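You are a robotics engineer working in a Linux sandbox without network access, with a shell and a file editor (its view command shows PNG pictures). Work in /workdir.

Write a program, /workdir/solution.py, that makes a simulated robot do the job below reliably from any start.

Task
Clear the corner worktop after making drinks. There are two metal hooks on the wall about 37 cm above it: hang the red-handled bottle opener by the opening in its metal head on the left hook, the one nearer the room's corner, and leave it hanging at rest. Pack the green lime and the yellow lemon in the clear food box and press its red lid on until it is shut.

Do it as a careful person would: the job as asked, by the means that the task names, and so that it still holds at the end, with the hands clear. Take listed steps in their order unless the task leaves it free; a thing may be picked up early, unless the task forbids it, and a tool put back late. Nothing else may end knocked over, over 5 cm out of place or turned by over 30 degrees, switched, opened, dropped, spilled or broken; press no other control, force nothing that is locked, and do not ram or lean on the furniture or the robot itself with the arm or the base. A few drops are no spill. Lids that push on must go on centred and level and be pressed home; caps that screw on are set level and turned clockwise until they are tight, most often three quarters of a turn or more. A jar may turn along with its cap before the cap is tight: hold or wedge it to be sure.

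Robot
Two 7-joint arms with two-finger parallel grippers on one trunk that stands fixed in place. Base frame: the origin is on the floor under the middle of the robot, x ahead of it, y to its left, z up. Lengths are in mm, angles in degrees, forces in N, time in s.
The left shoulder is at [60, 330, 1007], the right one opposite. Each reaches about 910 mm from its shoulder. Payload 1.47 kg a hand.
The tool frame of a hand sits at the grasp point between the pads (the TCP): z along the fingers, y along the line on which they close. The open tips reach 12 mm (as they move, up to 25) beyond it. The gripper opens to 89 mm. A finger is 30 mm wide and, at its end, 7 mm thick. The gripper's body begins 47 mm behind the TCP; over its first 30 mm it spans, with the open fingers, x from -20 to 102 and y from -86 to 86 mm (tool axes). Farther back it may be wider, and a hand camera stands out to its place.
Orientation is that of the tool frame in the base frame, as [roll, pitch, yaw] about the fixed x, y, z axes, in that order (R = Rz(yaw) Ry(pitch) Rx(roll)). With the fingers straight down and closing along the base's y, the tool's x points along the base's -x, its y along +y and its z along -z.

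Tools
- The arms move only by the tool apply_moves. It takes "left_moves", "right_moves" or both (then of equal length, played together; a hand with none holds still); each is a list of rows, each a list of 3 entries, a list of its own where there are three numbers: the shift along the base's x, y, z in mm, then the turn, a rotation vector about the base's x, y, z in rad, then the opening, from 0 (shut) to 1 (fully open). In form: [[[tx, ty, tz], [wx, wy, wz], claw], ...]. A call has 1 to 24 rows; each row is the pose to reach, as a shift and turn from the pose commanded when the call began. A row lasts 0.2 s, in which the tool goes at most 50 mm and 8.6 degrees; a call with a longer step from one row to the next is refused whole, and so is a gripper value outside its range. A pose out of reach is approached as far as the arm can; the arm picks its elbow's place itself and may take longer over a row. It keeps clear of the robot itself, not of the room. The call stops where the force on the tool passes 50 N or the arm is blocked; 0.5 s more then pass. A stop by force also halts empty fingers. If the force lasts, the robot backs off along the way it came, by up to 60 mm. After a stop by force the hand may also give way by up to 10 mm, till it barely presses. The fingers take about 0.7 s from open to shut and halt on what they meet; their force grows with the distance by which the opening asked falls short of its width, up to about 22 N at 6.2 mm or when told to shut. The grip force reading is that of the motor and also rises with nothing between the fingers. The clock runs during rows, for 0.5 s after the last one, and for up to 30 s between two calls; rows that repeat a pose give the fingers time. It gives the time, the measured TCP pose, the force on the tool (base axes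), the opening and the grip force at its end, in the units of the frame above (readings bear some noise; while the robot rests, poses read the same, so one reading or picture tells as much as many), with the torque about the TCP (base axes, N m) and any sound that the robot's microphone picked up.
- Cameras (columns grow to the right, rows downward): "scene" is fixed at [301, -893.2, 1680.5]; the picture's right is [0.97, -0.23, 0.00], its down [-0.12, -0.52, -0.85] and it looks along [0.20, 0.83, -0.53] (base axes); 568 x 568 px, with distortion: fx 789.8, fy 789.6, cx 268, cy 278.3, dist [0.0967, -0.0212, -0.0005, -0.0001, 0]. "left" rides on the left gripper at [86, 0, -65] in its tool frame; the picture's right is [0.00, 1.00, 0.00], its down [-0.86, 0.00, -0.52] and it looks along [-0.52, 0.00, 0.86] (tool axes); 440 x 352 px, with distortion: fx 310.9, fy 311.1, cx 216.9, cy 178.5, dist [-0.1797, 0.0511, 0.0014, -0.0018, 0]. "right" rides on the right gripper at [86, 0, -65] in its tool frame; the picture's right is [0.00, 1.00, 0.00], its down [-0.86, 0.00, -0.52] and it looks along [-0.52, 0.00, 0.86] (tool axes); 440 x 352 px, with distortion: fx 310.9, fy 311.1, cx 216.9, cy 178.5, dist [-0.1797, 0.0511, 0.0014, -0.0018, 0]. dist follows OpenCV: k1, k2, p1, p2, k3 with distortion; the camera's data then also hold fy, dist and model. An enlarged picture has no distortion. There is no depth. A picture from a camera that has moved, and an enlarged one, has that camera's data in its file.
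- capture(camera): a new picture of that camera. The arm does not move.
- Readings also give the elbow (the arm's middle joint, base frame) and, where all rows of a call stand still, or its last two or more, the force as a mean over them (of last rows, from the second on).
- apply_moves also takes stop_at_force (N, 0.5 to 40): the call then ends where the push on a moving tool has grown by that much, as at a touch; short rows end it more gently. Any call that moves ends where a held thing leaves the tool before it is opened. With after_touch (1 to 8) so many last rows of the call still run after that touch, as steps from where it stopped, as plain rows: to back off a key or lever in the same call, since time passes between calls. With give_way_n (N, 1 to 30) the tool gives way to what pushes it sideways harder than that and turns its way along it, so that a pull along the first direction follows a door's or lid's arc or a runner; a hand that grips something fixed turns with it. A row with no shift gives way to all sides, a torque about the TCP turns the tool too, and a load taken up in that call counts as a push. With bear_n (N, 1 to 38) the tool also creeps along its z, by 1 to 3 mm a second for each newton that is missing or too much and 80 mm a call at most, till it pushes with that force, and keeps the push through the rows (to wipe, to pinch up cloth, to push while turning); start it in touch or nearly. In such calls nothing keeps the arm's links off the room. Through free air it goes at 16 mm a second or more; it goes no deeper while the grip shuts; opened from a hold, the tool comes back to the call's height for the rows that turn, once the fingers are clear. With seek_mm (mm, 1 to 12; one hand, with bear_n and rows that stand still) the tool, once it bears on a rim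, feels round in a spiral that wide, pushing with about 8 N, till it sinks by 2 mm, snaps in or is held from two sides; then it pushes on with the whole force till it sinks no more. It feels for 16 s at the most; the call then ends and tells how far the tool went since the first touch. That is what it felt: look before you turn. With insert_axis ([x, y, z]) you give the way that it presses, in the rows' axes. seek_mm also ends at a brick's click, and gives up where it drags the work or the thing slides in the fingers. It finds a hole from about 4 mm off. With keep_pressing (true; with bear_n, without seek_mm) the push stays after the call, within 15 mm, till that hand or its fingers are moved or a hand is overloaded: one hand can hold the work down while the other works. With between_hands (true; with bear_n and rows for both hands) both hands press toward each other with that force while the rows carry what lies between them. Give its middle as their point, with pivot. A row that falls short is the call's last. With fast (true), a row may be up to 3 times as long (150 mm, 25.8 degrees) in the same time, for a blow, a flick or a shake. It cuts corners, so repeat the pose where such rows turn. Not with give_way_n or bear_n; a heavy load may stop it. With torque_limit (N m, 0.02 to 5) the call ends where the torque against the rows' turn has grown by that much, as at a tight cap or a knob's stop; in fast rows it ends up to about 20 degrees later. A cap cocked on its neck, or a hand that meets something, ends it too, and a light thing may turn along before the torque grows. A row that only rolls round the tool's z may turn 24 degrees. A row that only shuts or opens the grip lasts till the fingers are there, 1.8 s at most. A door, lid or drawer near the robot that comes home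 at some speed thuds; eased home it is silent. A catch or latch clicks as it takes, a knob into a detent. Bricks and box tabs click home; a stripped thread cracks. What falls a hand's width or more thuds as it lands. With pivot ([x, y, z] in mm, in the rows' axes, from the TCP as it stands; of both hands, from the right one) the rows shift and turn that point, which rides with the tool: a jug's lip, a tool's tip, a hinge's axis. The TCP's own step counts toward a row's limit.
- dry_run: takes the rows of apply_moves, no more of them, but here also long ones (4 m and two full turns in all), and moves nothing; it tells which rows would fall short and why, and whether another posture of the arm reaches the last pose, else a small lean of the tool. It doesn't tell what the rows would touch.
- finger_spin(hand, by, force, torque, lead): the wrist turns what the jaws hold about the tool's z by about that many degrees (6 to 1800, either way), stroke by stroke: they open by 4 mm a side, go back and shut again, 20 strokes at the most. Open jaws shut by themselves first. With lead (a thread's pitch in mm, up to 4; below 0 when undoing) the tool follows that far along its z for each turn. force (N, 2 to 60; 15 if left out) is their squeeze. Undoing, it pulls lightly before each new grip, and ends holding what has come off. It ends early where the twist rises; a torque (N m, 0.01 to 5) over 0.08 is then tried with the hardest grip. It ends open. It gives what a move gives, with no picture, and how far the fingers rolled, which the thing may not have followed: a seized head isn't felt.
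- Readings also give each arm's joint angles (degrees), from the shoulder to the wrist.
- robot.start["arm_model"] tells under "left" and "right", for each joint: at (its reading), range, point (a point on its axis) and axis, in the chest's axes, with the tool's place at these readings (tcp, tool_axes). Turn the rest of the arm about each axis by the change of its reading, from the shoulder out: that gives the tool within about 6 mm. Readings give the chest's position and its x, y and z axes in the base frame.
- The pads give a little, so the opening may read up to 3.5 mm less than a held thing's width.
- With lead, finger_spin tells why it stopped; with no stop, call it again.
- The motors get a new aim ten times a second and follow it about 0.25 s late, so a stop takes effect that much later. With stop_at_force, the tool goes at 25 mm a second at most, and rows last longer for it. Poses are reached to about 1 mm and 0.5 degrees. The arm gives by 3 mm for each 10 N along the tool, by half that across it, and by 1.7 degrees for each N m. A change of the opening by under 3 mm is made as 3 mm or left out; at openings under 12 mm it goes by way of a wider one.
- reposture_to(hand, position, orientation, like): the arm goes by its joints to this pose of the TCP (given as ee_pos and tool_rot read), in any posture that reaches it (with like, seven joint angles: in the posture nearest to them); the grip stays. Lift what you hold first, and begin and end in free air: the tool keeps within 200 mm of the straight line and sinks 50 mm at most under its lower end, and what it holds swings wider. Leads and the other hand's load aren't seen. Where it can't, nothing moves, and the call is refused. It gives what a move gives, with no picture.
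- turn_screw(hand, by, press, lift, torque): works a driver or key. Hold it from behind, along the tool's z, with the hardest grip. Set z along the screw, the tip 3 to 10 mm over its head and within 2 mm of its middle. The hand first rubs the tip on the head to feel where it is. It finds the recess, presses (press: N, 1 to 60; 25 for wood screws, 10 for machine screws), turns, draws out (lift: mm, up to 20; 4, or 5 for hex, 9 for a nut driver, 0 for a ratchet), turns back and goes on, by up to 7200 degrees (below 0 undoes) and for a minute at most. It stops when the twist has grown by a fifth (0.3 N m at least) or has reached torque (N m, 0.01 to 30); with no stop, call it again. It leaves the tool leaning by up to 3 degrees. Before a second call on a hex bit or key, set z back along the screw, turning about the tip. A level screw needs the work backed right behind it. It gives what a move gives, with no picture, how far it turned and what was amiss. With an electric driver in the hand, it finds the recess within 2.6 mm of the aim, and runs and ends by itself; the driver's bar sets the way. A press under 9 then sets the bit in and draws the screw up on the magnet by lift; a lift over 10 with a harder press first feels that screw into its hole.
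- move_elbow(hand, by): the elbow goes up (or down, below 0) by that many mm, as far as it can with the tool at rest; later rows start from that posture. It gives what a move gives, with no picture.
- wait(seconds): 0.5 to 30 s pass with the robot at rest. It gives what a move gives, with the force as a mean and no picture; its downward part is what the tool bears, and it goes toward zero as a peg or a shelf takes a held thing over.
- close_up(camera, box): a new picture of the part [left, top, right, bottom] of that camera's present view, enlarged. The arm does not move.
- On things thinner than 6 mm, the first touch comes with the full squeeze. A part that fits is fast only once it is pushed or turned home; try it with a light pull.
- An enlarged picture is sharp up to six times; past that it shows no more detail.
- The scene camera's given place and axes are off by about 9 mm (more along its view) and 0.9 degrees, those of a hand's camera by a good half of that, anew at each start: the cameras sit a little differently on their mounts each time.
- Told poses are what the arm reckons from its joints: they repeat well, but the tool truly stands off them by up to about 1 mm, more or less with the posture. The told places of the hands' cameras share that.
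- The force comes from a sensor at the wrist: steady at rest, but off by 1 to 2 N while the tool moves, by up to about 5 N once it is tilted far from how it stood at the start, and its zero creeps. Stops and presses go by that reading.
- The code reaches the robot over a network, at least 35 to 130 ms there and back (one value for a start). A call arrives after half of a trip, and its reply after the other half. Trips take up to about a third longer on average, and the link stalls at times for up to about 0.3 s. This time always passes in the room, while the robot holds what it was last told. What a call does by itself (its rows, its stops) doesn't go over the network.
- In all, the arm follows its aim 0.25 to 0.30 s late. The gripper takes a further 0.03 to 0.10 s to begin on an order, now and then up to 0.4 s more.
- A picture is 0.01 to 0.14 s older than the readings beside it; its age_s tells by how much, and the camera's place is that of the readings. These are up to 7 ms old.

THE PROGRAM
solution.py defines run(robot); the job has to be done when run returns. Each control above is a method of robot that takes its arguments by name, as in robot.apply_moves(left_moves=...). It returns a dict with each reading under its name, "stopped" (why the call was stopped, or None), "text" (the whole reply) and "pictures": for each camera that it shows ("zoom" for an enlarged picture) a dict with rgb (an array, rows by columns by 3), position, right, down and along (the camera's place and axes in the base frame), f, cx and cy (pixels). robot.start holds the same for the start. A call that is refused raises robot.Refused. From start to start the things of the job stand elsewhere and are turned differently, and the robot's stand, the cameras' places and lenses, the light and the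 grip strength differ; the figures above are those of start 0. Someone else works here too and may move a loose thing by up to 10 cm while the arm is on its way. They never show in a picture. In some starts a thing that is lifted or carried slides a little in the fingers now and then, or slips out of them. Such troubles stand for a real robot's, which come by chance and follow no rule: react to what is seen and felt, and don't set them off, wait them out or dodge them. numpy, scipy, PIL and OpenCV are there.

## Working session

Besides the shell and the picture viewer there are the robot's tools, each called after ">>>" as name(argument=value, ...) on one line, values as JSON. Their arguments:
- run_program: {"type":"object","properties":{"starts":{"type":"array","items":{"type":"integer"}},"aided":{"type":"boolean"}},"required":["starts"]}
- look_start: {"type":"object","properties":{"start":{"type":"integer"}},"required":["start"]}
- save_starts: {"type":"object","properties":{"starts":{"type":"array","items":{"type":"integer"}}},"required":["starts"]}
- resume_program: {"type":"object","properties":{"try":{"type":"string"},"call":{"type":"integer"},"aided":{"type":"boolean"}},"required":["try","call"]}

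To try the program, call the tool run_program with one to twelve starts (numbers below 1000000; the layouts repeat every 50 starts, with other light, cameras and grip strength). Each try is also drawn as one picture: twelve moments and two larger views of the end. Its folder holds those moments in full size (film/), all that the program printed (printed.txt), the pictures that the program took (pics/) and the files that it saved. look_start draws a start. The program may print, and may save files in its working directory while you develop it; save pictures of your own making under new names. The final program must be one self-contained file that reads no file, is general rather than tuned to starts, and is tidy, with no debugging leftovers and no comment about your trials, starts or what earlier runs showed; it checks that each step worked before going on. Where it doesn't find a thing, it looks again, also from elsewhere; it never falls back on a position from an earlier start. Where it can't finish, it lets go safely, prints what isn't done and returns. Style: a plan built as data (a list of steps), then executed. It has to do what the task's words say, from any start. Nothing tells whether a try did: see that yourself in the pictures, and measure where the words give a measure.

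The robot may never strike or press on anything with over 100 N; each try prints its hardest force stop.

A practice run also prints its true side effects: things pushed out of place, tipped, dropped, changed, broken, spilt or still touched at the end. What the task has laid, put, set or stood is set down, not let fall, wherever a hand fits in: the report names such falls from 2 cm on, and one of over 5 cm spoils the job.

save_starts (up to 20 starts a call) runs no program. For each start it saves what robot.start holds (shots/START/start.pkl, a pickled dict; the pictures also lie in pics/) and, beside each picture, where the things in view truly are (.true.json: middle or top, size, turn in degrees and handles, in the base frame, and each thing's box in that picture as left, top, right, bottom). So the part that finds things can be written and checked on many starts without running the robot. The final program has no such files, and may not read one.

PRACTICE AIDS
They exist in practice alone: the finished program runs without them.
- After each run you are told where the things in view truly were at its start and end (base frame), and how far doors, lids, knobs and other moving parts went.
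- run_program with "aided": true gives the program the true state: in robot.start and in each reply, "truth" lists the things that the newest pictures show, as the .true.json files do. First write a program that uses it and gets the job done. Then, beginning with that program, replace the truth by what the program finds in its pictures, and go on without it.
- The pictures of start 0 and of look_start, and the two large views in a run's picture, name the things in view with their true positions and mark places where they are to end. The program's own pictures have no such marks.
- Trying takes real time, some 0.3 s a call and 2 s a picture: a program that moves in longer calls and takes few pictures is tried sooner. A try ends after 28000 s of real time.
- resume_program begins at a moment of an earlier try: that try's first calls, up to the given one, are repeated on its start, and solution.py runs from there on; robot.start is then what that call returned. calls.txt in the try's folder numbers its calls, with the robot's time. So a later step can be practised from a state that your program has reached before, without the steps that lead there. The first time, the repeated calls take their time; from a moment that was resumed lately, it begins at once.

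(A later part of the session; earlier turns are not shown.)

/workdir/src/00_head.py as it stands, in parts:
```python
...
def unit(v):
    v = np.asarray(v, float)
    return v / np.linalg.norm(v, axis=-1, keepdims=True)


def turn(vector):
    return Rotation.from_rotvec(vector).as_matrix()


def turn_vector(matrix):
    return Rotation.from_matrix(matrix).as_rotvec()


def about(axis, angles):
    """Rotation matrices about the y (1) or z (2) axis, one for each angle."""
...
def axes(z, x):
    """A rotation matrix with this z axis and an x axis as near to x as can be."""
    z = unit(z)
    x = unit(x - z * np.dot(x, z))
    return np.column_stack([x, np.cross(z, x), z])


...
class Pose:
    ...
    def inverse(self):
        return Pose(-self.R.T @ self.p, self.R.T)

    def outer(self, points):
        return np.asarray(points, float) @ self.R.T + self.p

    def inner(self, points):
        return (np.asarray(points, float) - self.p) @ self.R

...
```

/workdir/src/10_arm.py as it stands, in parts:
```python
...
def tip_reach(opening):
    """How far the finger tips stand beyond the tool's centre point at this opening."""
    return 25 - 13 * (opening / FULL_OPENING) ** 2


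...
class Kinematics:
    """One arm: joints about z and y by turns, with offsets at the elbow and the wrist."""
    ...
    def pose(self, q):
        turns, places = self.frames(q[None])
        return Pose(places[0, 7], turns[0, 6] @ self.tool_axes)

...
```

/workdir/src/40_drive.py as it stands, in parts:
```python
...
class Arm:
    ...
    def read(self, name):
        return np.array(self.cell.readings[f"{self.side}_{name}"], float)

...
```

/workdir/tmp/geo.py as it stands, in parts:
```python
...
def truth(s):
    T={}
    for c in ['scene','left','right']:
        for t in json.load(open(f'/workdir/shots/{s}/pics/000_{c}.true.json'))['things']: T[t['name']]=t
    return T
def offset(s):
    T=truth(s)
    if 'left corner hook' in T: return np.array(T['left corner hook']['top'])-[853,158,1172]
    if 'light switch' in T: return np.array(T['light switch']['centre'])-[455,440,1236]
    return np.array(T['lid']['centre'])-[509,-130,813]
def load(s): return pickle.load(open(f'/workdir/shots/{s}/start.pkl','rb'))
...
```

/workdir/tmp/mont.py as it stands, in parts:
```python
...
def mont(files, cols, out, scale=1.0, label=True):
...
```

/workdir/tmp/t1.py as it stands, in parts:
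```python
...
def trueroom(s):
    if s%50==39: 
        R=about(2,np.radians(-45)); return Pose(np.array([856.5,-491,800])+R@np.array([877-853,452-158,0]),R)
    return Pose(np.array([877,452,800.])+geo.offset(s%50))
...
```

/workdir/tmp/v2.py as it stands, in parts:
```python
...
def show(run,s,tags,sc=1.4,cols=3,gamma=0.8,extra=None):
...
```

View /workdir/tmp/m1.png

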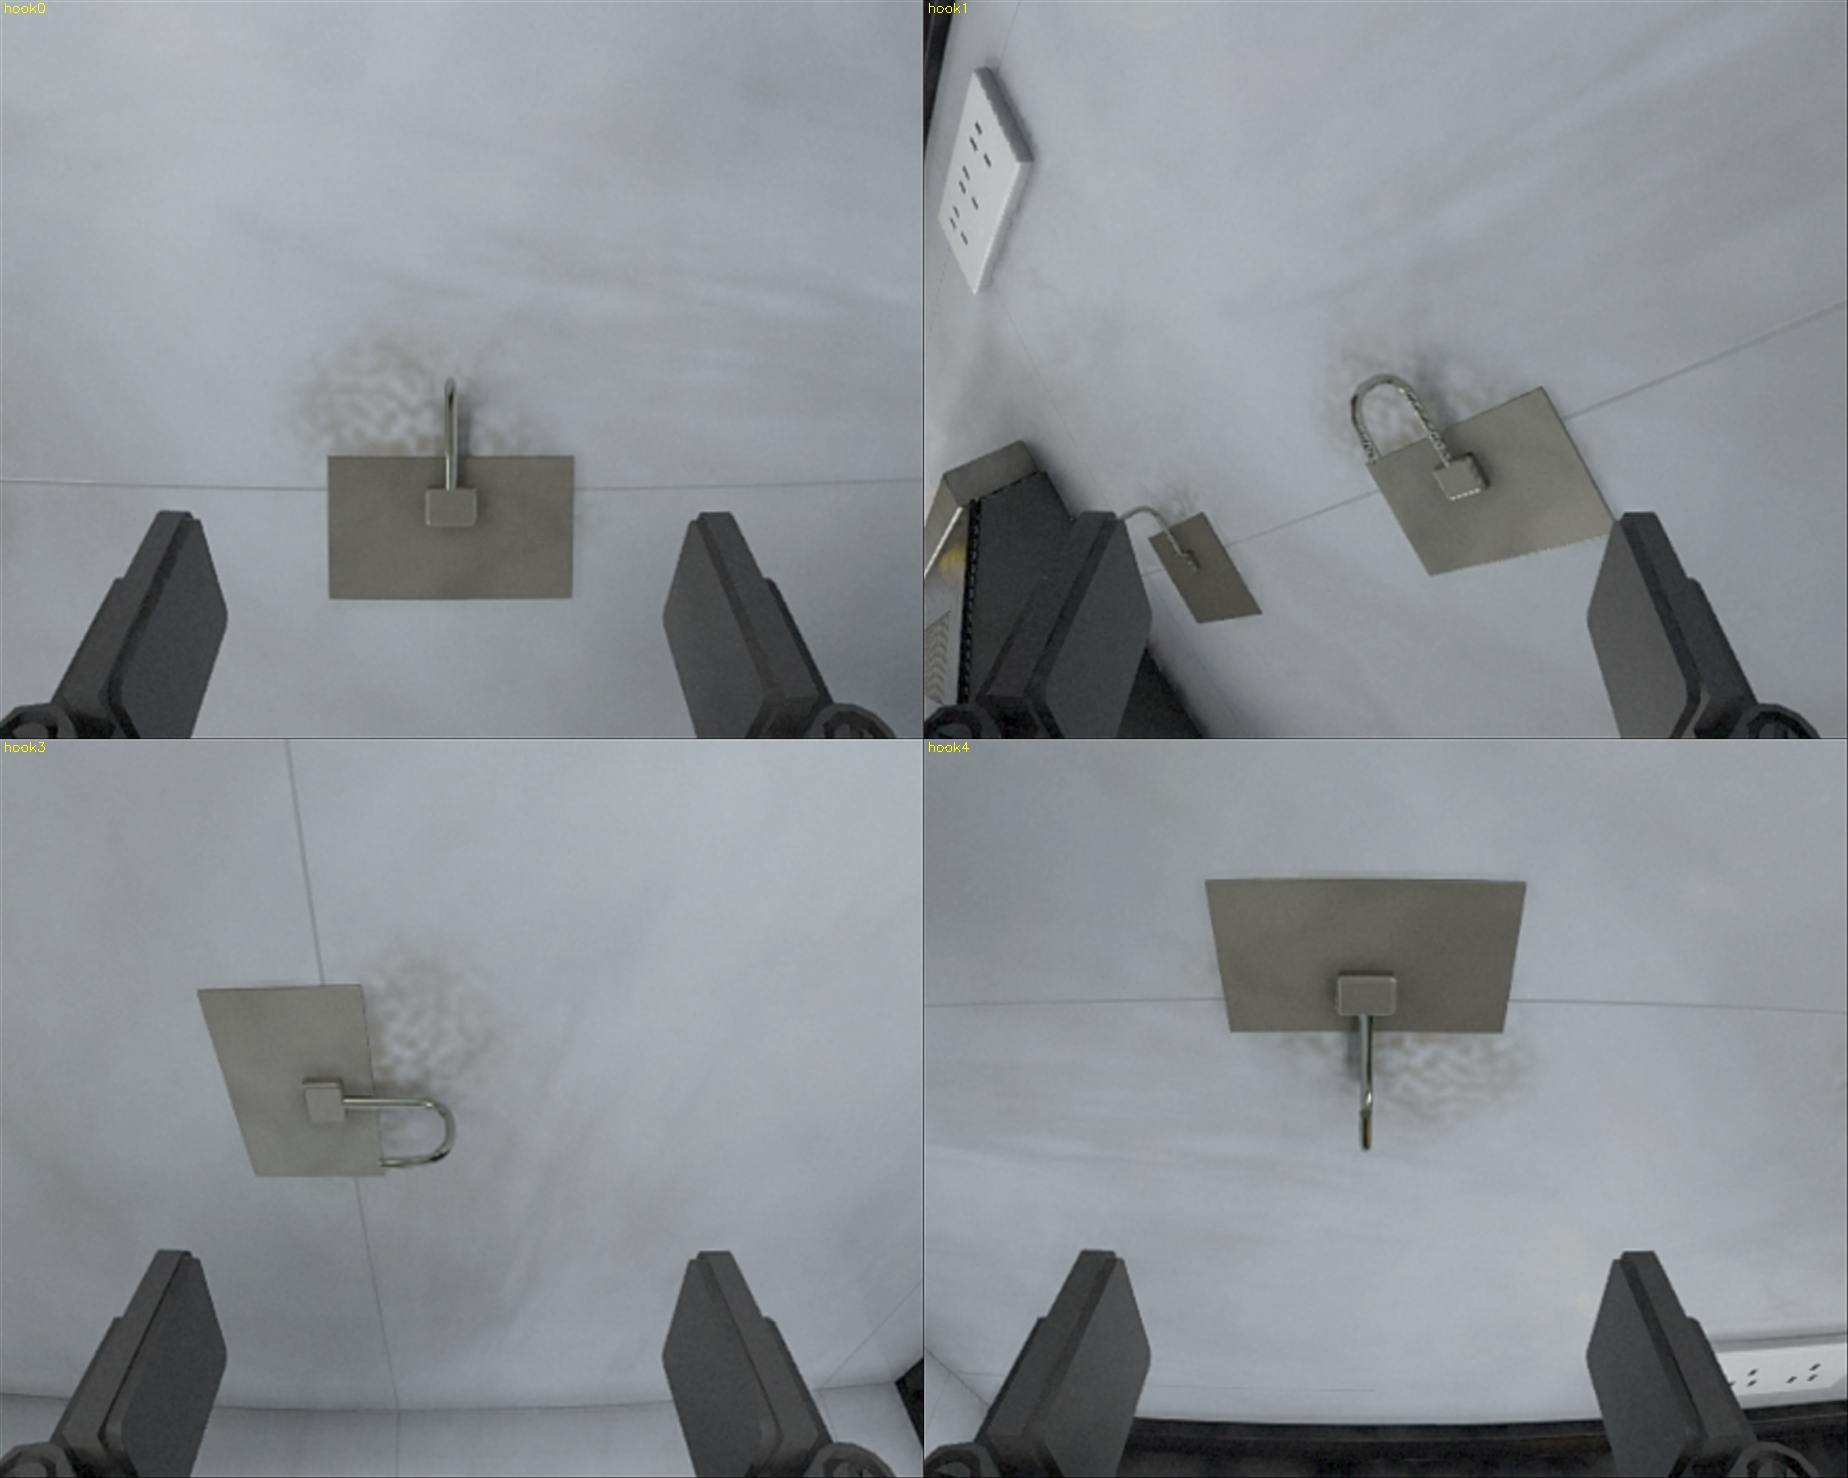

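```bash
cd /workdir/tmp && cat > t9.py <<'E'
from t1 import *
import json
d=geo.load(0); p=d['pictures']['left']; print({k:v for k,v in p.items() if k!='rgb'})
for s in range(50):
    T=geo.truth(s)
    for k in (s+50,s+100,s+1000):
        try: T={**geo.truth(k),**T}
        except Exception: pass
    room=trueroom(s); out=[]
    pts={n[:5]:T[n] for n in ('bottle opener','lime','lemon','food box') if n in T}
    pts['lid']={'centre':room.outer([509-877,-130-452,13]),'yaw':np.degrees(room.yaw)}; pts['hook']={'centre':room.outer([-24,-294,372]),'yaw':np.degrees(room.yaw)}
    for n,t in pts.items():
        c=np.array(t['centre']); r=room.inner(c); out.append('%s(%4.0f,%4.0f,%4.0f) L%3.0f R%4.0f'%(n[:3],r[0],r[1],t['yaw']-np.degrees(room.yaw),np.hypot(c[0]-60,c[1]-330),np.hypot(c[0]-60,c[1]+330)) if n not in('lid','hook') else '%s L%3.0f R%4.0f'%(n[:3],np.hypot(c[0]-60,c[1]-330),np.hypot(c[0]-60,c[1]+330)))
    print('%2d'%s,'(%3.0f,%3.0f)'%tuple(room.p[:2]),*out)
E
python3 t9.py
```

```text
{'position': array([ 203.3,  136.4, 1363.3]), 'right': array([ 0.,  1., -0.]), 'down': array([ 0.9, -0. ,  0.5]), 'along': array([ 0.5, -0. , -0.9]), 'f': 310.9, 'cx': 216.9, 'cy': 178.5, 'fy': 311.1, 'dist': array([-0.2,  0.1,  0. , -0. ,  0. ]), 'model': 'radial', 'age_s': 0.043}
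 0 (877,452) bot(-388, -88, -20) L430 R 816 lim(-397,-222,   0) L432 R 700 lem( -79,-498, -97) L828 R 791 foo(-344,-410,  36) L554 R 602 lid L643 R 492 hoo L811 R 931
 1 (877,452) bot(-192,-297,  93) L649 R 791 lim(-322,-306,-179) L528 R 687 lem(-230,-492, -96) L694 R 655 foo(-427,-402,  -6) L480 R 545 lid L643 R 492 hoo L811 R 931
 2 (827,502) bot(-305,-185,  93) L462 R 795 lim(-177,-201,-179) L591 R 864 lem(-231,-499,  97) L628 R 631 foo(-206,-338,-162) L585 R 748 lid L572 R 471 hoo L753 R 917
 3 (877,502) bot(-115,-102, -97) L705 R1013 lim(-405,-118, 176) L416 R 824 lem(-136,-406, -88) L720 R 803 foo(-471,-386, 108) L407 R 564 lid L608 R 514 hoo L802 R 958
 4 (827,502) bot(-305,-124,-162) L464 R 845 lim(-397,-222,   0) L373 R 713 lem(-142,-415, -96) L671 R 751 foo(-429,-368,-152) L391 R 574 lid L572 R 471 hoo L753 R 917
 5 (927,402) bot( -69,-141, -89) L801 R 993 lim(-431,-191,  -2) L452 R 695 lem( -83,-636,-180) L966 R 790 foo(-212,-399,  78) L732 R 735 lid L714 R 521 hoo L872 R 950
 6 (877,502) bot(-396,-255,  29) L429 R 714 lim(-485,-150,  88) L333 R 759 lem(-144,-352, -96) L697 R 827 foo(-371,-423, -62) L512 R 605 lid L608 R 514 hoo L802 R 958
 7 (927,452) bot( -79,-226, -63) L795 R 964 lim(-270,-236,  96) L608 R 809 lem(-162,-533, 178) L816 R 748 foo(-442,-435,   4) L528 R 549 lid L679 R 538 hoo L860 R 974
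 8 (877,502) bot(-198,-318, -80) L636 R 805 lim(-322,-284, -99) L508 R 738 lem( -98,-391,   0) L752 R 843 foo(-345,-413, 179) L530 R 631 lid L608 R 514 hoo L802 R 958
 9 (927,452) bot(-266,-173,  52) L603 R 856 lim(-397,-222,   0) L481 R 731 lem( -71,-359,  -8) L831 R 901 foo(-414,-406,-136) L535 R 589 lid L679 R 538 hoo L860 R 974
10 (877,452) bot(-212,-153,  -7) L606 R 873 lim(-456,-243,  94) L381 R 649 lem( -80,-566,-177) L860 R 768 foo(-341,-422,-150) L563 R 597 lid L643 R 492 hoo L811 R 931
11 (877,452) bot(-160,-241, -29) L668 R 851 lim(-497,-258,-179) L348 R 614 lem( -70,-446,  -6) L814 R 819 foo(-424,-387,  76) L474 R 557 lid L643 R 492 hoo L811 R 931
12 (877,452) bot(-159,-208,-109) L664 R 873 lim(-343,-254, -96) L492 R 710 lem(-184,-506,-178) L740 R 691 foo(-403,-370,-178) L483 R 584 lid L643 R 492 hoo L811 R 931
13 (777,552) bot( -86,-168,  83) L633 R 953 lim(-392, -84, -93) L353 R 862 lem( -79,-440,   2) L674 R 776 foo(-251,-312,  29) L475 R 736 lid L501 R 460 hoo L697 R 909
14 (827,452) bot( -95,-456, 112) L750 R 747 lim(-440,-190,   6) L334 R 676 lem(-234,-484, -90) L644 R 611 foo(-380,-387, 135) L469 R 553 lid L609 R 446 hoo L763 R 889
15 (877,452) bot(-102, -90,  52) L716 R 995 lim(-271,-283, -94) L569 R 740 lem(-217,-518,   1) L719 R 656 foo(-371,-428, 156) L541 R 569 lid L643 R 492 hoo L811 R 931
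16 (777,552) bot(-288, -50, 179) L462 R 936 lim(-387,-284,  90) L336 R 683 lem( -95,-316,  -5) L629 R 841 foo(-472,-346,  92) L275 R 589 lid L501 R 460 hoo L697 R 909
17 (877,452) bot(-178,-107,  88) L639 R 929 lim(-437,-254,  -8) L402 R 651 lem(-143,-413,-180) L734 R 768 foo(-461,-397,-124) L450 R 524 lid L643 R 492 hoo L811 R 931
18 (827,502) bot(-309, -66,-162) L470 R 892 lim(-457,-129,   5) L313 R 768 lem(-156,-463,  -2) L677 R 714 foo(-441,-439, 173) L421 R 511 lid L572 R 471 hoo L753 R 917
19 (877,452) bot(-181,-309,-128) L663 R 793 lim(-370,-113,  -8) L447 R 805 lem(-155,-520,  90) L772 R 712 foo(-419,-376, -42) L472 R 569 lid L643 R 492 hoo L811 R 931
20 (877,452) bot(-168,-382,   6) L699 R 762 lim(-350,-100,-175) L468 R 827 lem( -91,-299,  89) L747 R 872 foo(-423,-366,  32) L463 R 573 lid L643 R 492 hoo L811 R 931
21 (877,452) bot(-283,-227,  97) L544 R 770 lim(-452,-220,  81) L378 R 670 lem(-167,-452,   0) L729 R 729 foo(-465,-371,-132) L431 R 541 lid L643 R 492 hoo L811 R 931
22 (927,452) bot(-198,-306, -72) L694 R 821 lim(-316,-106, -87) L551 R 872 lem( -74,-449,  -2) L858 R 860 foo(-401,-361, 173) L524 R 628 lid L679 R 538 hoo L860 R 974
23 (927,452) bot(-200,-397,  92) L721 R 770 lim(-447,-181,  88) L424 R 733 lem(-218,-557,  93) L781 R 687 foo(-304,-331, -98) L601 R 721 lid L679 R 538 hoo L860 R 974
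24 (877,452) bot(-306,-266, 134) L531 R 726 lim(-483,-195, -99) L342 R 675 lem(-167,-452,   0) L729 R 729 foo(-482,-410, -88) L442 R 501 lid L643 R 492 hoo L811 R 931
25 (927,452) bot(-153,-337,-137) L746 R 841 lim(-413,-186,  93) L458 R 749 lem(-112,-589, -86) L888 R 779 foo(-423,-402, -99) L525 R 584 lid L679 R 538 hoo L860 R 974
26 (827,502) bot(-209,-344, 130) L584 R 741 lim(-328,-183,   2) L439 R 784 lem( -68,-661,-175) L853 R 720 foo(-455,-396, -74) L384 R 536 lid L572 R 471 hoo L753 R 917
27 (877,502) bot(-151,-163,-107) L666 R 944 lim(-461,-121,   0) L360 R 795 lem(-138,-602,  -1) L804 R 717 foo(-306,-396, 111) L558 R 672 lid L608 R 514 hoo L802 R 958
28 (877,452) bot(-236,-205, 164) L587 R 819 lim(-391,-198,   0) L433 R 723 lem(-203,-448,  86) L695 R 699 foo(-349,-404, -98) L546 R 602 lid L643 R 492 hoo L811 R 931
29 (827,502) bot( -47,-383,  88) L750 R 849 lim(-449,-154, 177) L319 R 749 lem(-193,-597,  -4) L714 R 620 foo(-394,-376, 150) L425 R 589 lid L572 R 471 hoo L753 R 917
30 (777,552) bot(-239, -50, -10) L508 R 960 lim(-507,-135, 174) L227 R 776 lem(-244,-407,-179) L508 R 670 foo(-436,-399, -60) L332 R 559 lid L501 R 460 hoo L697 R 909
31 (877,452) bot(-131,-124,  24) L686 R 951 lim(-315,-121,  85) L502 R 830 lem(-139,-383,  87) L727 R 787 foo(-422,-367, 166) L465 R 573 lid L643 R 492 hoo L811 R 931
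32 (827,502) bot(-338,-130, -49) L431 R 823 lim(-503,-393, 173) L344 R 512 lem(-167,-452,   0) L662 R 710 foo(-317,-288,-179) L465 R 706 lid L572 R 471 hoo L753 R 917
33 (877,452) bot( -97, -93,  65) L721 R 997 lim(-313, -91, 173) L505 R 855 lem( -63,-360,  -2) L791 R 864 foo(-321,-369, -87) L554 R 645 lid L643 R 492 hoo L811 R 931
34 (877,452) bot(-109, -91,  60) L709 R 989 lim(-488,-144,-176) L330 R 718 lem(-238,-520, -93) L703 R 636 foo(-322,-299, -72) L526 R 692 lid L643 R 492 hoo L811 R 931
35 (877,452) bot(-127,-256,-142) L703 R 868 lim(-325,-137,  -2) L492 R 811 lem(-256,-331,   1) L599 R 720 foo(-467,-383, 101) L437 R 531 lid L643 R 492 hoo L811 R 931
36 (827,452) bot(-204,-134,  86) L563 R 858 lim(-499,-168,   1) L272 R 670 lem(-160,-694,  94) L834 R 613 foo(-201,-468,  -2) L663 R 647 lid L609 R 446 hoo L763 R 889
37 (877,502) bot(-169,-261,  88) L654 R 864 lim(-319,-147,  96) L499 R 847 lem(-167,-452,   0) L708 R 753 foo(-364,-300,-139) L471 R 699 lid L608 R 514 hoo L802 R 958
38 (927,452) bot(-188,-286, -71) L699 R 841 lim(-474, -82, -83) L395 R 803 lem(-236,-537, -91) L755 R 677 foo(-339,-369,   5) L583 R 670 lid L679 R 538 hoo L860 R 974
39 (1081,-300) bot(-312, -60, 160) L883 R 786 lim(-193,-101, 183) L990 R 819 lem(-242,-379, -87) L931 R 586 foo(-449,-229,  22) L720 R 573 lid L856 R 370 hoo L1144 R 813
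40 (877,502) bot( -85,-240,  36) L735 R 941 lim(-461, -70,  95) L370 R 841 lem(-167,-452,   0) L708 R 753 foo(-363,-307, 138) L474 R 694 lid L608 R 514 hoo L802 R 958
41 (877,452) bot(-142,-289,-177) L695 R 836 lim(-406,-241, -95) L428 R 679 lem(-208,-371, -87) L658 R 735 foo(-389,-441, 176) L534 R 547 lid L643 R 492 hoo L811 R 931
42 (877,502) bot(-127,-287,-106) L700 R 879 lim(-401,-260,  84) L425 R 707 lem(-167,-649,  -2) L806 R 675 foo(-312,-387, 175) L549 R 673 lid L608 R 514 hoo L802 R 958
43 (927,502) bot( -90,-125,  23) L778 R1051 lim(-502, -40, 178) L388 R 872 lem(-238,-501, -90) L710 R 711 foo(-369,-217,  90) L500 R 791 lid L646 R 558 hoo L852 R1000
44 (827,452) bot(-196,-233,  57) L582 R 792 lim(-436,-121,  -4) L331 R 739 lem(-171,-637, -93) L788 R 613 foo(-388,-376, 119) L456 R 555 lid L609 R 446 hoo L763 R 889
45 (827,452) bot( -81,-105, -87) L686 R 964 lim(-244,-272,  90) L544 R 730 lem(-115,-547, -85) L778 R 693 foo(-335,-389,-158) L508 R 584 lid L609 R 446 hoo L763 R 889
46 (877,452) bot(-111,-228, -97) L714 R 897 lim(-381,-252,  90) L455 R 686 lem(-168,-483,  93) L743 R 715 foo(-314,-400,  67) L575 R 632 lid L643 R 492 hoo L811 R 931
47 (827,502) bot(-114,-172, -13) L653 R 928 lim(-257,-115, -92) L513 R 880 lem(-203,-546, -85) L677 R 632 foo(-169,-385,-132) L635 R 747 lid L572 R 471 hoo L753 R 917
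48 (877,452) bot(-216, -81,-178) L602 R 923 lim(-426,-223, -97) L404 R 682 lem( -64,-449, -91) L821 R 823 foo(-416,-471,-178) L532 R 507 lid L643 R 492 hoo L811 R 931
49 (877,452) bot(-185,-182,  66) L635 R 871 lim(-417,-303, -87) L439 R 624 lem(-235,-300, 177) L609 R 756 foo(-222,-431,  13) L670 R 691 lid L643 R 492 hoo L811 R 931
```

```bash
cd /workdir/tmp && cat > t10.py <<'E'
from t1 import *
np.set_printoptions(precision=3)
def rel(p,rep,x):
    T=Pose(np.array(rep[x+'_ee_pos']),Rotation.from_euler('xyz',rep[x+'_tool_rot'],degrees=True).as_matrix())
    C=Pose(p['position'],np.column_stack([p[k] for k in('right','down','along')])); M=T.inverse()@C
    K=Kinematics(st,x); F=T.inverse()@K.pose(np.radians(rep[x+'_joint angles']))
    return M.p,np.degrees(turn_vector(CAMERA_MOUNT.R.T@M.R)),F.p
for s in (0,1,2,3,18):
    st=geo.load(s)
    for x in SIDES: print(s,x,*rel(st['pictures'][x],st,x))
print(st['pictures']['left']['along'])
st,LOG=pickle.load(open('../runs/014_start18/log.pkl','rb'))
for tag,p,rep,_ in LOG:
    if 'z' not in tag: print(tag,*rel(p,rep,'right' if 'lid' in tag else 'left'))
E
python3 t10.py
```

```text
0 left [ 86.3  -0.8 -65.4] [ 0.004 -0.093  0.011] [-0.563  0.078  0.034]
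0 right [ 86.5  -0.3 -65. ] [ 0.055 -0.108  0.001] [-0.252 -0.126  0.07 ]
1 left [ 86.315  -0.463 -65.149] [ 0.004 -0.062 -0.04 ] [-0.138 -0.577 -0.045]
1 right [ 86.573  -0.265 -65.002] [ 0.081 -0.006 -0.031] [ 0.583 -0.186 -0.26 ]
2 left [ 85.815  -0.364 -65.35 ] [ 0.061 -0.057 -0.023] [0.102 0.007 0.327]
2 right [ 86.4    -0.149 -65.   ] [ 0.166 -0.095 -0.048] [-0.126  0.031 -0.139]
3 left [ 87.5  -0.4 -64.9] [0.033 0.055 0.013] [-0.158 -0.091 -0.068]
3 right [ 86.387   0.249 -65.051] [0.071 0.073 0.044] [-0.022 -0.482 -0.12 ]
18 left [ 85.414   0.486 -65.152] [ 0.038 -0.012  0.058] [-0.16  -0.027  0.141]
18 right [ 85.5    -0.065 -65.3  ] [ 0.117 -0.122  0.097] [ 0.327  0.133 -0.145]
[ 0.516 -0.002 -0.857]
lid0 [ 86.524   0.476 -64.929] [-0.032 -0.053  0.154] [-0.37   0.145 -0.359]
lid1 [ 85.706  -0.768 -64.636] [ 0.127 -0.057  0.016] [ 0.055 -0.314  0.457]
lid2 [ 86.25   -0.705 -65.201] [ 0.109 -0.063  0.025] [ 0.419 -0.283 -0.11 ]
lid4 [ 85.538  -0.533 -64.054] [-0.003 -0.041 -0.138] [-0.196  0.281 -0.081]
lid5 [ 87.034   0.307 -64.751] [ 0.002 -0.052  0.229] [0.038 0.151 0.35 ]
hook0 [ 85.243   0.146 -64.115] [ 0.021 -0.091  0.   ] [ 0.033 -0.234  0.303]
hook1 [ 85.864   0.981 -64.571] [-0.007 -0.111  0.003] [-0.173 -0.21   0.162]
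hook3 [ 86.015  -0.617 -63.644] [ 0.126 -0.001  0.008] [-0.413 -0.19  -0.104]
hook4 [ 87.148   0.02  -64.027] [0.053 0.02  0.167] [-0.167 -0.956 -0.068]
hook5 [ 85.055  -0.759 -64.385] [ 0.123 -0.014  0.206] [-0.594 -0.036 -0.039]
food0 [ 85.946  -0.152 -65.489] [0.147 0.039 0.153] [ 0.306 -0.016  0.342]
food1 [ 85.701   0.726 -64.804] [ 0.063 -0.091  0.04 ] [-0.424  0.53  -0.187]
food2 [ 86.053  -0.813 -64.78 ] [ 0.129 -0.079  0.081] [-0.215  0.198  0.352]
food3 [ 86.261   0.428 -65.036] [ 0.101 -0.051  0.153] [-0.011  0.146  0.219]
bott0 [ 86.464   0.741 -65.025] [0.125 0.051 0.171] [-0.401 -0.279  0.049]
bott1 [ 85.971   1.161 -64.833] [ 0.009 -0.009  0.132] [0.242 0.385 0.446]
bott2 [ 87.051  -0.743 -64.765] [0.174 0.078 0.097] [-0.558  0.478  0.137]
```

```bash
cd /workdir && cat > src/50_vision.py <<'E'


# ---------------------------------------------------------------- pictures and outline fitting

class Picture:
    """A picture of a hand's camera, with the pose and the opening of the hand that took it."""

    def __init__(self, data, arm):
        self.arm, self.tool, self.opening = arm, arm.pose, arm.read("width")
        self.rgb = cv2.GaussianBlur(np.float32(data["rgb"]), (0, 0), 0.7)
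        self.focal = np.array([data["f"], data.get("fy", data["f"])])
        self.middle = np.array([data["cx"], data["cy"]])
        self.dist = np.array(data.get("dist", np.zeros(5)), float)
        self.hidden = np.zeros(self.rgb.shape[:2], np.uint8)
        for part in finger_parts(self.opening) + knuckle_parts(self.opening):
            self.hide(self.tool.outer(part.cloud))

    @property
    def camera(self):
        return self.tool @ self.arm.mount

    def hide(self, cloud, margin=4):
        """Mark the place of a convex thing that stands in front."""
        uv = self.pixels(self.outline(cloud)[0])
        if len(uv) > 2:
            cv2.fillPoly(self.hidden, [np.int32(uv)], 1)
            cv2.polylines(self.hidden, [np.int32(uv)], True, 1, 2 * margin + 1)

    def pixels(self, points, camera=None):
        local = (camera or self.camera).inner(points)
        flat = local[..., :2] / np.maximum(local[..., 2:], 1)
        r2 = np.minimum((flat ** 2).sum(axis=-1, keepdims=True), 2)
        k1, k2, p1, p2, k3 = self.dist
        bent = flat * (1 + r2 * (k1 + r2 * (k2 + r2 * k3)) + 2 * flat @ [[p2], [p1]]) + r2 * [p2, p1]
        return self.middle + self.focal * bent

    def shows(self, uv, border=2, hidden_too=False):
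        high = np.array(self.hidden.shape[::-1]) - 1
        inside = ((uv >= border) & (uv <= high - border)).all(axis=-1)
        u, v = np.moveaxis(np.clip(uv, 0, high).astype(int), -1, 0)
        return inside & (hidden_too | (self.hidden[v, u] == 0))

    def colours(self, uv):
        return cv2.remap(self.rgb, np.float32(uv), None, cv2.INTER_LINEAR, borderMode=cv2.BORDER_REPLICATE)

    def outline(self, cloud, spacing=4.0):
        """Points along the outline of a convex cloud, and the outline's direction at each."""
        local = self.camera.inner(cloud)
        cloud, local = cloud[local[:, 2] > 20], local[local[:, 2] > 20]
        if len(cloud) < 3:
            return np.zeros((2, 0, 3))
        flat = self.focal * local[:, :2] / local[:, 2:]
        a = cv2.convexHull(np.float32(flat), returnPoints=False).ravel()
        b = np.roll(a, -1)
        way = np.append(0, np.cumsum(np.linalg.norm(flat[b] - flat[a], axis=1)))
        place = np.interp(np.linspace(0, way[-1], min(int(way[-1] / spacing) + 8, 600), endpoint=False), way,
                          np.arange(len(way)))
        k = place.astype(int)
        side = cloud[b[k]] - cloud[a[k]]
        return cloud[a[k]] + side * (place - k)[:, None], unit(side)

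    def edges(self, points, directions, colour, reach, hidden_too=False):
        """Look across an outline for the place where the colour falls off.

        Gives the points that are in view, their outward normals, the edges found and how strong these are.
        """
        uv = self.pixels(points)
        seen = self.shows(uv, 3, hidden_too)
        points, uv = points[seen], uv[seen]
        if not len(uv):
            return points, uv, uv, np.zeros(0)
        normals = unit(self.pixels(points + 0.1 * directions[seen]) - uv)[:, ::-1] * [1, -1]
        steps = np.arange(-np.ceil(reach) - 1.5, np.ceil(reach) + 1.6, 0.5)
        probes = uv[:, None] + steps[:, None] * normals[:, None]
        profile = self.colours(probes) @ colour
        fall = (profile[:, :-4] + profile[:, 1:-3] - profile[:, 3:-1] - profile[:, 4:]) / 2
        steps = steps[2:-2]
        peak = (fall[:, 1:-1] >= fall[:, :-2]) & (fall[:, 1:-1] > fall[:, 2:])
        peak &= self.shows(probes[:, 3:-3], 1, hidden_too)
        k = 1 + (peak * np.maximum(fall[:, 1:-1], 0) / (1 + (steps[1:-1] / reach) ** 2)).argmax(axis=1)
        rows = np.arange(len(k))
        before, strength, after = fall[rows, k - 1], fall[rows, k], fall[rows, k + 1]
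        shift = steps[k] + 0.25 * np.clip((after - before) / np.maximum(2 * strength - before - after, 1e-6), -1, 1)
        return points, normals, uv + shift[:, None] * normals, strength * peak[rows, k - 1]


@dataclass
class Part:
    """A convex piece of a thing, and the mix of red, green and blue in which it outshines what is round it."""
    cloud: np.ndarray
    colour: np.ndarray


class Edges:
    """The edges that a picture shows along the outline of a shape at a given pose."""

    def __init__(self, picture, parts, pose, reach, hidden_too=False):
        self.picture, found = picture, []
        outlines = [picture.outline(pose.outer(part.cloud)) for part in parts]
        contours = [np.float32(picture.pixels(points)) for points, _ in outlines]
        for part, (points, directions), own in zip(parts, outlines, contours):
            free = np.ones(len(points), bool)
            for contour in contours:
                if contour is not own and len(contour):
                    free &= np.array([cv2.pointPolygonTest(contour, uv, True) < -1.5 for uv in own.tolist()], bool)
            points, normals, edges, strength = picture.edges(points[free], directions[free], part.colour, reach, hidden_too)
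            usual = max(np.percentile(strength, 70), FAINT_EDGE) if len(strength) else 1
            found.append((pose.inner(points), normals, edges, np.clip(2.5 * strength / usual - 0.5, 0, 1)))
        self.points, self.normals, self.edges, self.weights = (np.concatenate(column) for column in zip(*found))

    def misses(self, pose, camera=None):
        return ((self.picture.pixels(pose.outer(self.points), camera) - self.edges) * self.normals).sum(axis=1)


FAINT_EDGE = 10.0


def nudged(pose, change):
    """The pose after a shift and a turn vector, both in its own axes."""
    return pose @ Pose(change[:3], turn(change[3:]))


def solve(misses, spread, scale):
    """The change of parameters, each with its expected spread, that brings the misses (pixels) to nought."""
    free = np.nonzero(spread)[0]

    def change(x):
        full = np.zeros(len(spread))
        full[free] = x * np.asarray(spread, float)[free]
        return full

    x = np.zeros(len(free))
    r = misses(change(x))
    J = np.column_stack([(misses(change(step)) - r) / 1e-3 for step in 1e-3 * np.eye(len(free))])
    return r, J, change
E
echo
```

```text
(no output)
```

```bash
cd /workdir && python3 - <<'E'
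p='src/50_vision.py'; s=open(p).read()
s=s[:s.index("FAINT_EDGE = 10.0")]
s=s.replace("class Picture:","FAINT_EDGE = 10.0\n\n\nclass Picture:")
s+='''def nudged(pose, change):
    """The pose after a shift and a turn vector, both in its own axes."""
    return pose @ Pose(change[:3], turn(change[3:]))


def settle(misses, weights, change, spread, scale):
    """Improve the change of some parameters, each with its expected spread, till the misses are least."""
    steps = np.diag(np.asarray(spread, float))[np.nonzero(spread)]
    for _ in range(2):
        r = misses(change)
        J = np.column_stack([(misses(change + 1e-3 * step) - r) / 1e-3 for step in steps])
        so_far, move = steps @ change / (steps ** 2).sum(axis=1), np.zeros(len(steps))
        for _ in range(4):
            JW = J.T * weights / (1 + ((r + J @ move) / scale) ** 2) ** 2
            move = -np.linalg.solve(JW @ J + np.eye(len(steps)), JW @ r + so_far)
        change = change + move @ steps
    return change


@dataclass
class Fit:
    pose: Pose
    support: float      # the share of the outline in view that lies on an edge
    count: int          # how many points of the outline were in view


def fit(pictures, parts, guess, spread, reaches=(12, 8, 5, 3, 2)):
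    """Move a shape from a guessed pose till its outline lies on the edges that the pictures show."""
    change = np.zeros(6)
    for reach in reaches:
        edges = [Edges(picture, parts, nudged(guess, change), reach) for picture in pictures]
        weights = np.concatenate([e.weights for e in edges])
        if len(weights) < 8:
            return Fit(guess, 0.0, 0)

        def misses(c):
            pose = nudged(guess, c)
            return np.concatenate([e.misses(pose) for e in edges])

        change = settle(misses, weights, change, spread, 0.6 * reach)
    return Fit(nudged(guess, change), float(np.mean(weights / (1 + (misses(change) / 1.5) ** 4))), len(weights))
'''
open(p,'w').write(s)
E
cat > src/55_shapes.py <<'E'


# ---------------------------------------------------------------- shapes

LIGHT, RED, CITRUS = np.array([1, 1, 1]) / 3, np.array([1, -0.5, -0.5]), np.array([0.5, 0.5, -1])


def slab(*sections):
    """Points round rectangles with round corners, each given as (z, half length, half width, radius)."""
    arc = np.linspace(0, np.pi / 2, 7)
    return np.array([(i * (a - r + r * np.cos(t)), j * (b - r + r * np.sin(t)), z)
                     for z, a, b, r in sections for i in (-1, 1) for j in (-1, 1) for t in arc])


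def lathe(*sections):
    """Points round circles about the x axis, each given as (x, radius)."""
    return np.array([(x, r * np.cos(t), r * np.sin(t)) for x, r in sections for t in np.arange(24) * np.pi / 12])


def finger_parts(opening, P=(15, 7, 3, 0, 1.5, 1, 7, 12, 10, 4, 0)):
    half, thick, radius, gap, rubber, inset, rib_half, rib_thick, rib_back, rib_radius, dz = P
    parts = []
    for s in (-1, 1):
        place = Pose(np.array([0, s * (opening / 2 + gap), tip_reach(opening) + dz - 20]), np.array([X, s * Z, Y]))
        plate = slab((0, half - inset, 20 - inset, radius), (rubber, half, 20, radius), (thick, half, 20, radius))
        rib = slab((thick, rib_half, 20 - rib_back / 2, rib_radius), (rib_thick, rib_half, 20 - rib_back / 2, rib_radius))
        parts += [Part(place.outer(plate), -LIGHT), Part(place.outer(rib - rib_back / 2 * Y), -LIGHT)]
    return parts


def knuckle_parts(opening):
    return [Part(slab((-30, 12, 14, 3), (0, 12, 14, 3)) + [0, s * (opening / 2 + 14), tip_reach(opening) - 36], -LIGHT)
            for s in (-1, 1)]
E
cat > tmp/vz.py <<'E'
import pickle,time,glob,sys
exec(''.join(open(f).read() for f in sorted(glob.glob('/workdir/src/[0-6]*.py'))))
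sys.path.insert(0,'/workdir/tmp'); import geo; from mont import mont
np.set_printoptions(precision=2,suppress=True,linewidth=170)
def trueroom(s):
    if s%50==39:
        R=about(2,np.radians(-45)); return Pose(np.array([856.5,-491,800])+R@np.array([877-853,452-158,0]),R)
    return Pose(np.array([877,452,800.])+geo.offset(s%50))
class FakeArm:
    def __init__(s,side): s.side=side; s.mount=CAMERA_MOUNT
    read=Arm.read; pose=Arm.pose
    def pic(s,data,rep,told=False):
        s.cell=s; s.readings=rep; p=Picture(data,s); p.raw=data['rgb']
        if told: p.tool=Pose(data['position'],np.column_stack([data[k] for k in('right','down','along')]))@CAMERA_MOUNT.inverse()
        return p
def loadrun(run,told=False):
    st,LOG=pickle.load(open(glob.glob(f'/workdir/runs/{run}*/log.pkl')[0],'rb')); A={x:FakeArm(x) for x in SIDES}; P={}
    for tag,d,rep,tr in LOG:
        x=min(SIDES,key=lambda x:abs(np.linalg.norm(d['position']-rep[x+'_ee_pos'])-108)); P[tag]=A[x].pic(d,rep,told); P[tag].truth={t['name']:t for t in tr or []}
    return A,P
def draw(p,items,sc=2,g=0.7,reach=None,crop=None):
    im=cv2.resize(np.ascontiguousarray(p.raw[...,::-1]),None,fx=sc,fy=sc,interpolation=cv2.INTER_CUBIC); im=(255*(im/255.)**g).astype(np.uint8); pts=[]
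    for parts,pose in items:
        for part in parts:
            uv=p.pixels(p.outline(pose.outer(part.cloud),3)[0]); pts.append(uv)
            for u in uv: cv2.circle(im,tuple((((u+.5)*sc-.5)*16).astype(int).tolist()),12,(0,255,0),-1,cv2.LINE_AA,4)
    if crop and pts:
        m=(np.vstack(pts).min(0)+np.vstack(pts).max(0))/2*sc; im=cv2.getRectSubPix(im,crop,tuple(m.tolist()))
    return im
def bundle(obs,x0,spread,reaches=(10,6,4,3,2,2)):
    """obs(x) -> list of (picture,parts,pose,mount,hidden_too); free shape fit by distance to outline."""
    x=np.zeros(len(x0)); x0=np.array(x0,float)
    for reach in reaches:
        E=[]
        for p,parts,pose,mount,h in obs(x0+x):
            p.arm.mount=mount; e=Edges(p,parts,pose,reach,h is True or callable(h))
            if callable(h): e.weights=e.weights*h(e.points)
            k=e.weights>0.05; E.append((e.edges[k],e.weights[k]))
        def misses(x):
            out=[]
            for (p,parts,pose,mount,h),(ed,w) in zip(obs(x0+x),E):
                p.arm.mount=mount; best=np.full(len(ed),1e9)
                for part in parts:
                    c=pose.outer(part.cloud); L=p.camera.inner(c); idx=cv2.convexHull(np.float32(1000*L[:,:2]/L[:,2:]),returnPoints=False).ravel()
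                    a=c[idx]; b=np.roll(a,-1,0); n=np.ceil(np.linalg.norm(b-a,axis=1)/6).astype(int); pts=np.vstack([np.linspace(a[i],b[i],n[i],endpoint=False) for i in range(len(a))])
                    A=p.pixels(pts); D=np.roll(A,-1,0)-A; rel=ed[:,None]-A; t=np.clip((rel*D).sum(2)/((D*D).sum(1)+1e-12),0,1); d=np.linalg.norm(rel-t[...,None]*D,axis=2); k=d.argmin(1); r=np.arange(len(ed))
                    best=np.minimum(best,d[r,k]*np.sign(rel[r,k,0]*D[k,1]-rel[r,k,1]*D[k,0]))
                out.append(best)
            misses.parts=out; return np.concatenate(out)
        x=settle(misses,np.concatenate([w for _,w in E]),x,spread,0.6*reach)
    misses(x); print('median miss',np.array([np.median(np.abs(m)) if len(m) else -1 for m in misses.parts])); return x0+x
E
cat > tmp/c1.py <<'E'
from vz import *
for told in (False,True):
  A,P=loadrun('014',told); tags=['hook0','hook1','hook3','hook4','hook5']
  def plate(a,b): return [Part(slab((0,b,a,0.1),(0.6,b,a,0.1)),np.array([0,0,-1.]))]
  def obs(x):
    m=nudged(CAMERA_MOUNT,x[:6]); pose=Pose(x[6:9],axes(-X,Z))
    return [(P[t],plate(*x[9:11]),pose,m,False) for t in tags]
  x=bundle(obs,[0]*6+[827,208,1194,39,23],[3,3,3,.006,.006,.006,5,5,5,3,3],(14,10,6,4,3,2,2)); print(x[:3],np.degrees(x[3:6]),x[6:])
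  if not told:
    ims=[draw(p,[(parts,pose),(finger_parts(88.8),p.tool)]) for p,parts,pose,_,_ in obs(x)[:4]]; mont(ims,2,'m1.png')
E
cd tmp && python3 c1.py
```

```text
median miss [0.91 0.84 0.37 0.19 0.17]
[ 2.27 -3.54  0.82] [-0.02  0.03 -0.02] [ 830.3   209.89 1190.4    43.63   19.34]
median miss [0.36 1.39 0.92 0.22 0.31]
[ 2.27 -3.52  0.5 ] [-0.01  0.08 -0.07] [ 828.92  209.57 1189.85   42.97   18.34]
```

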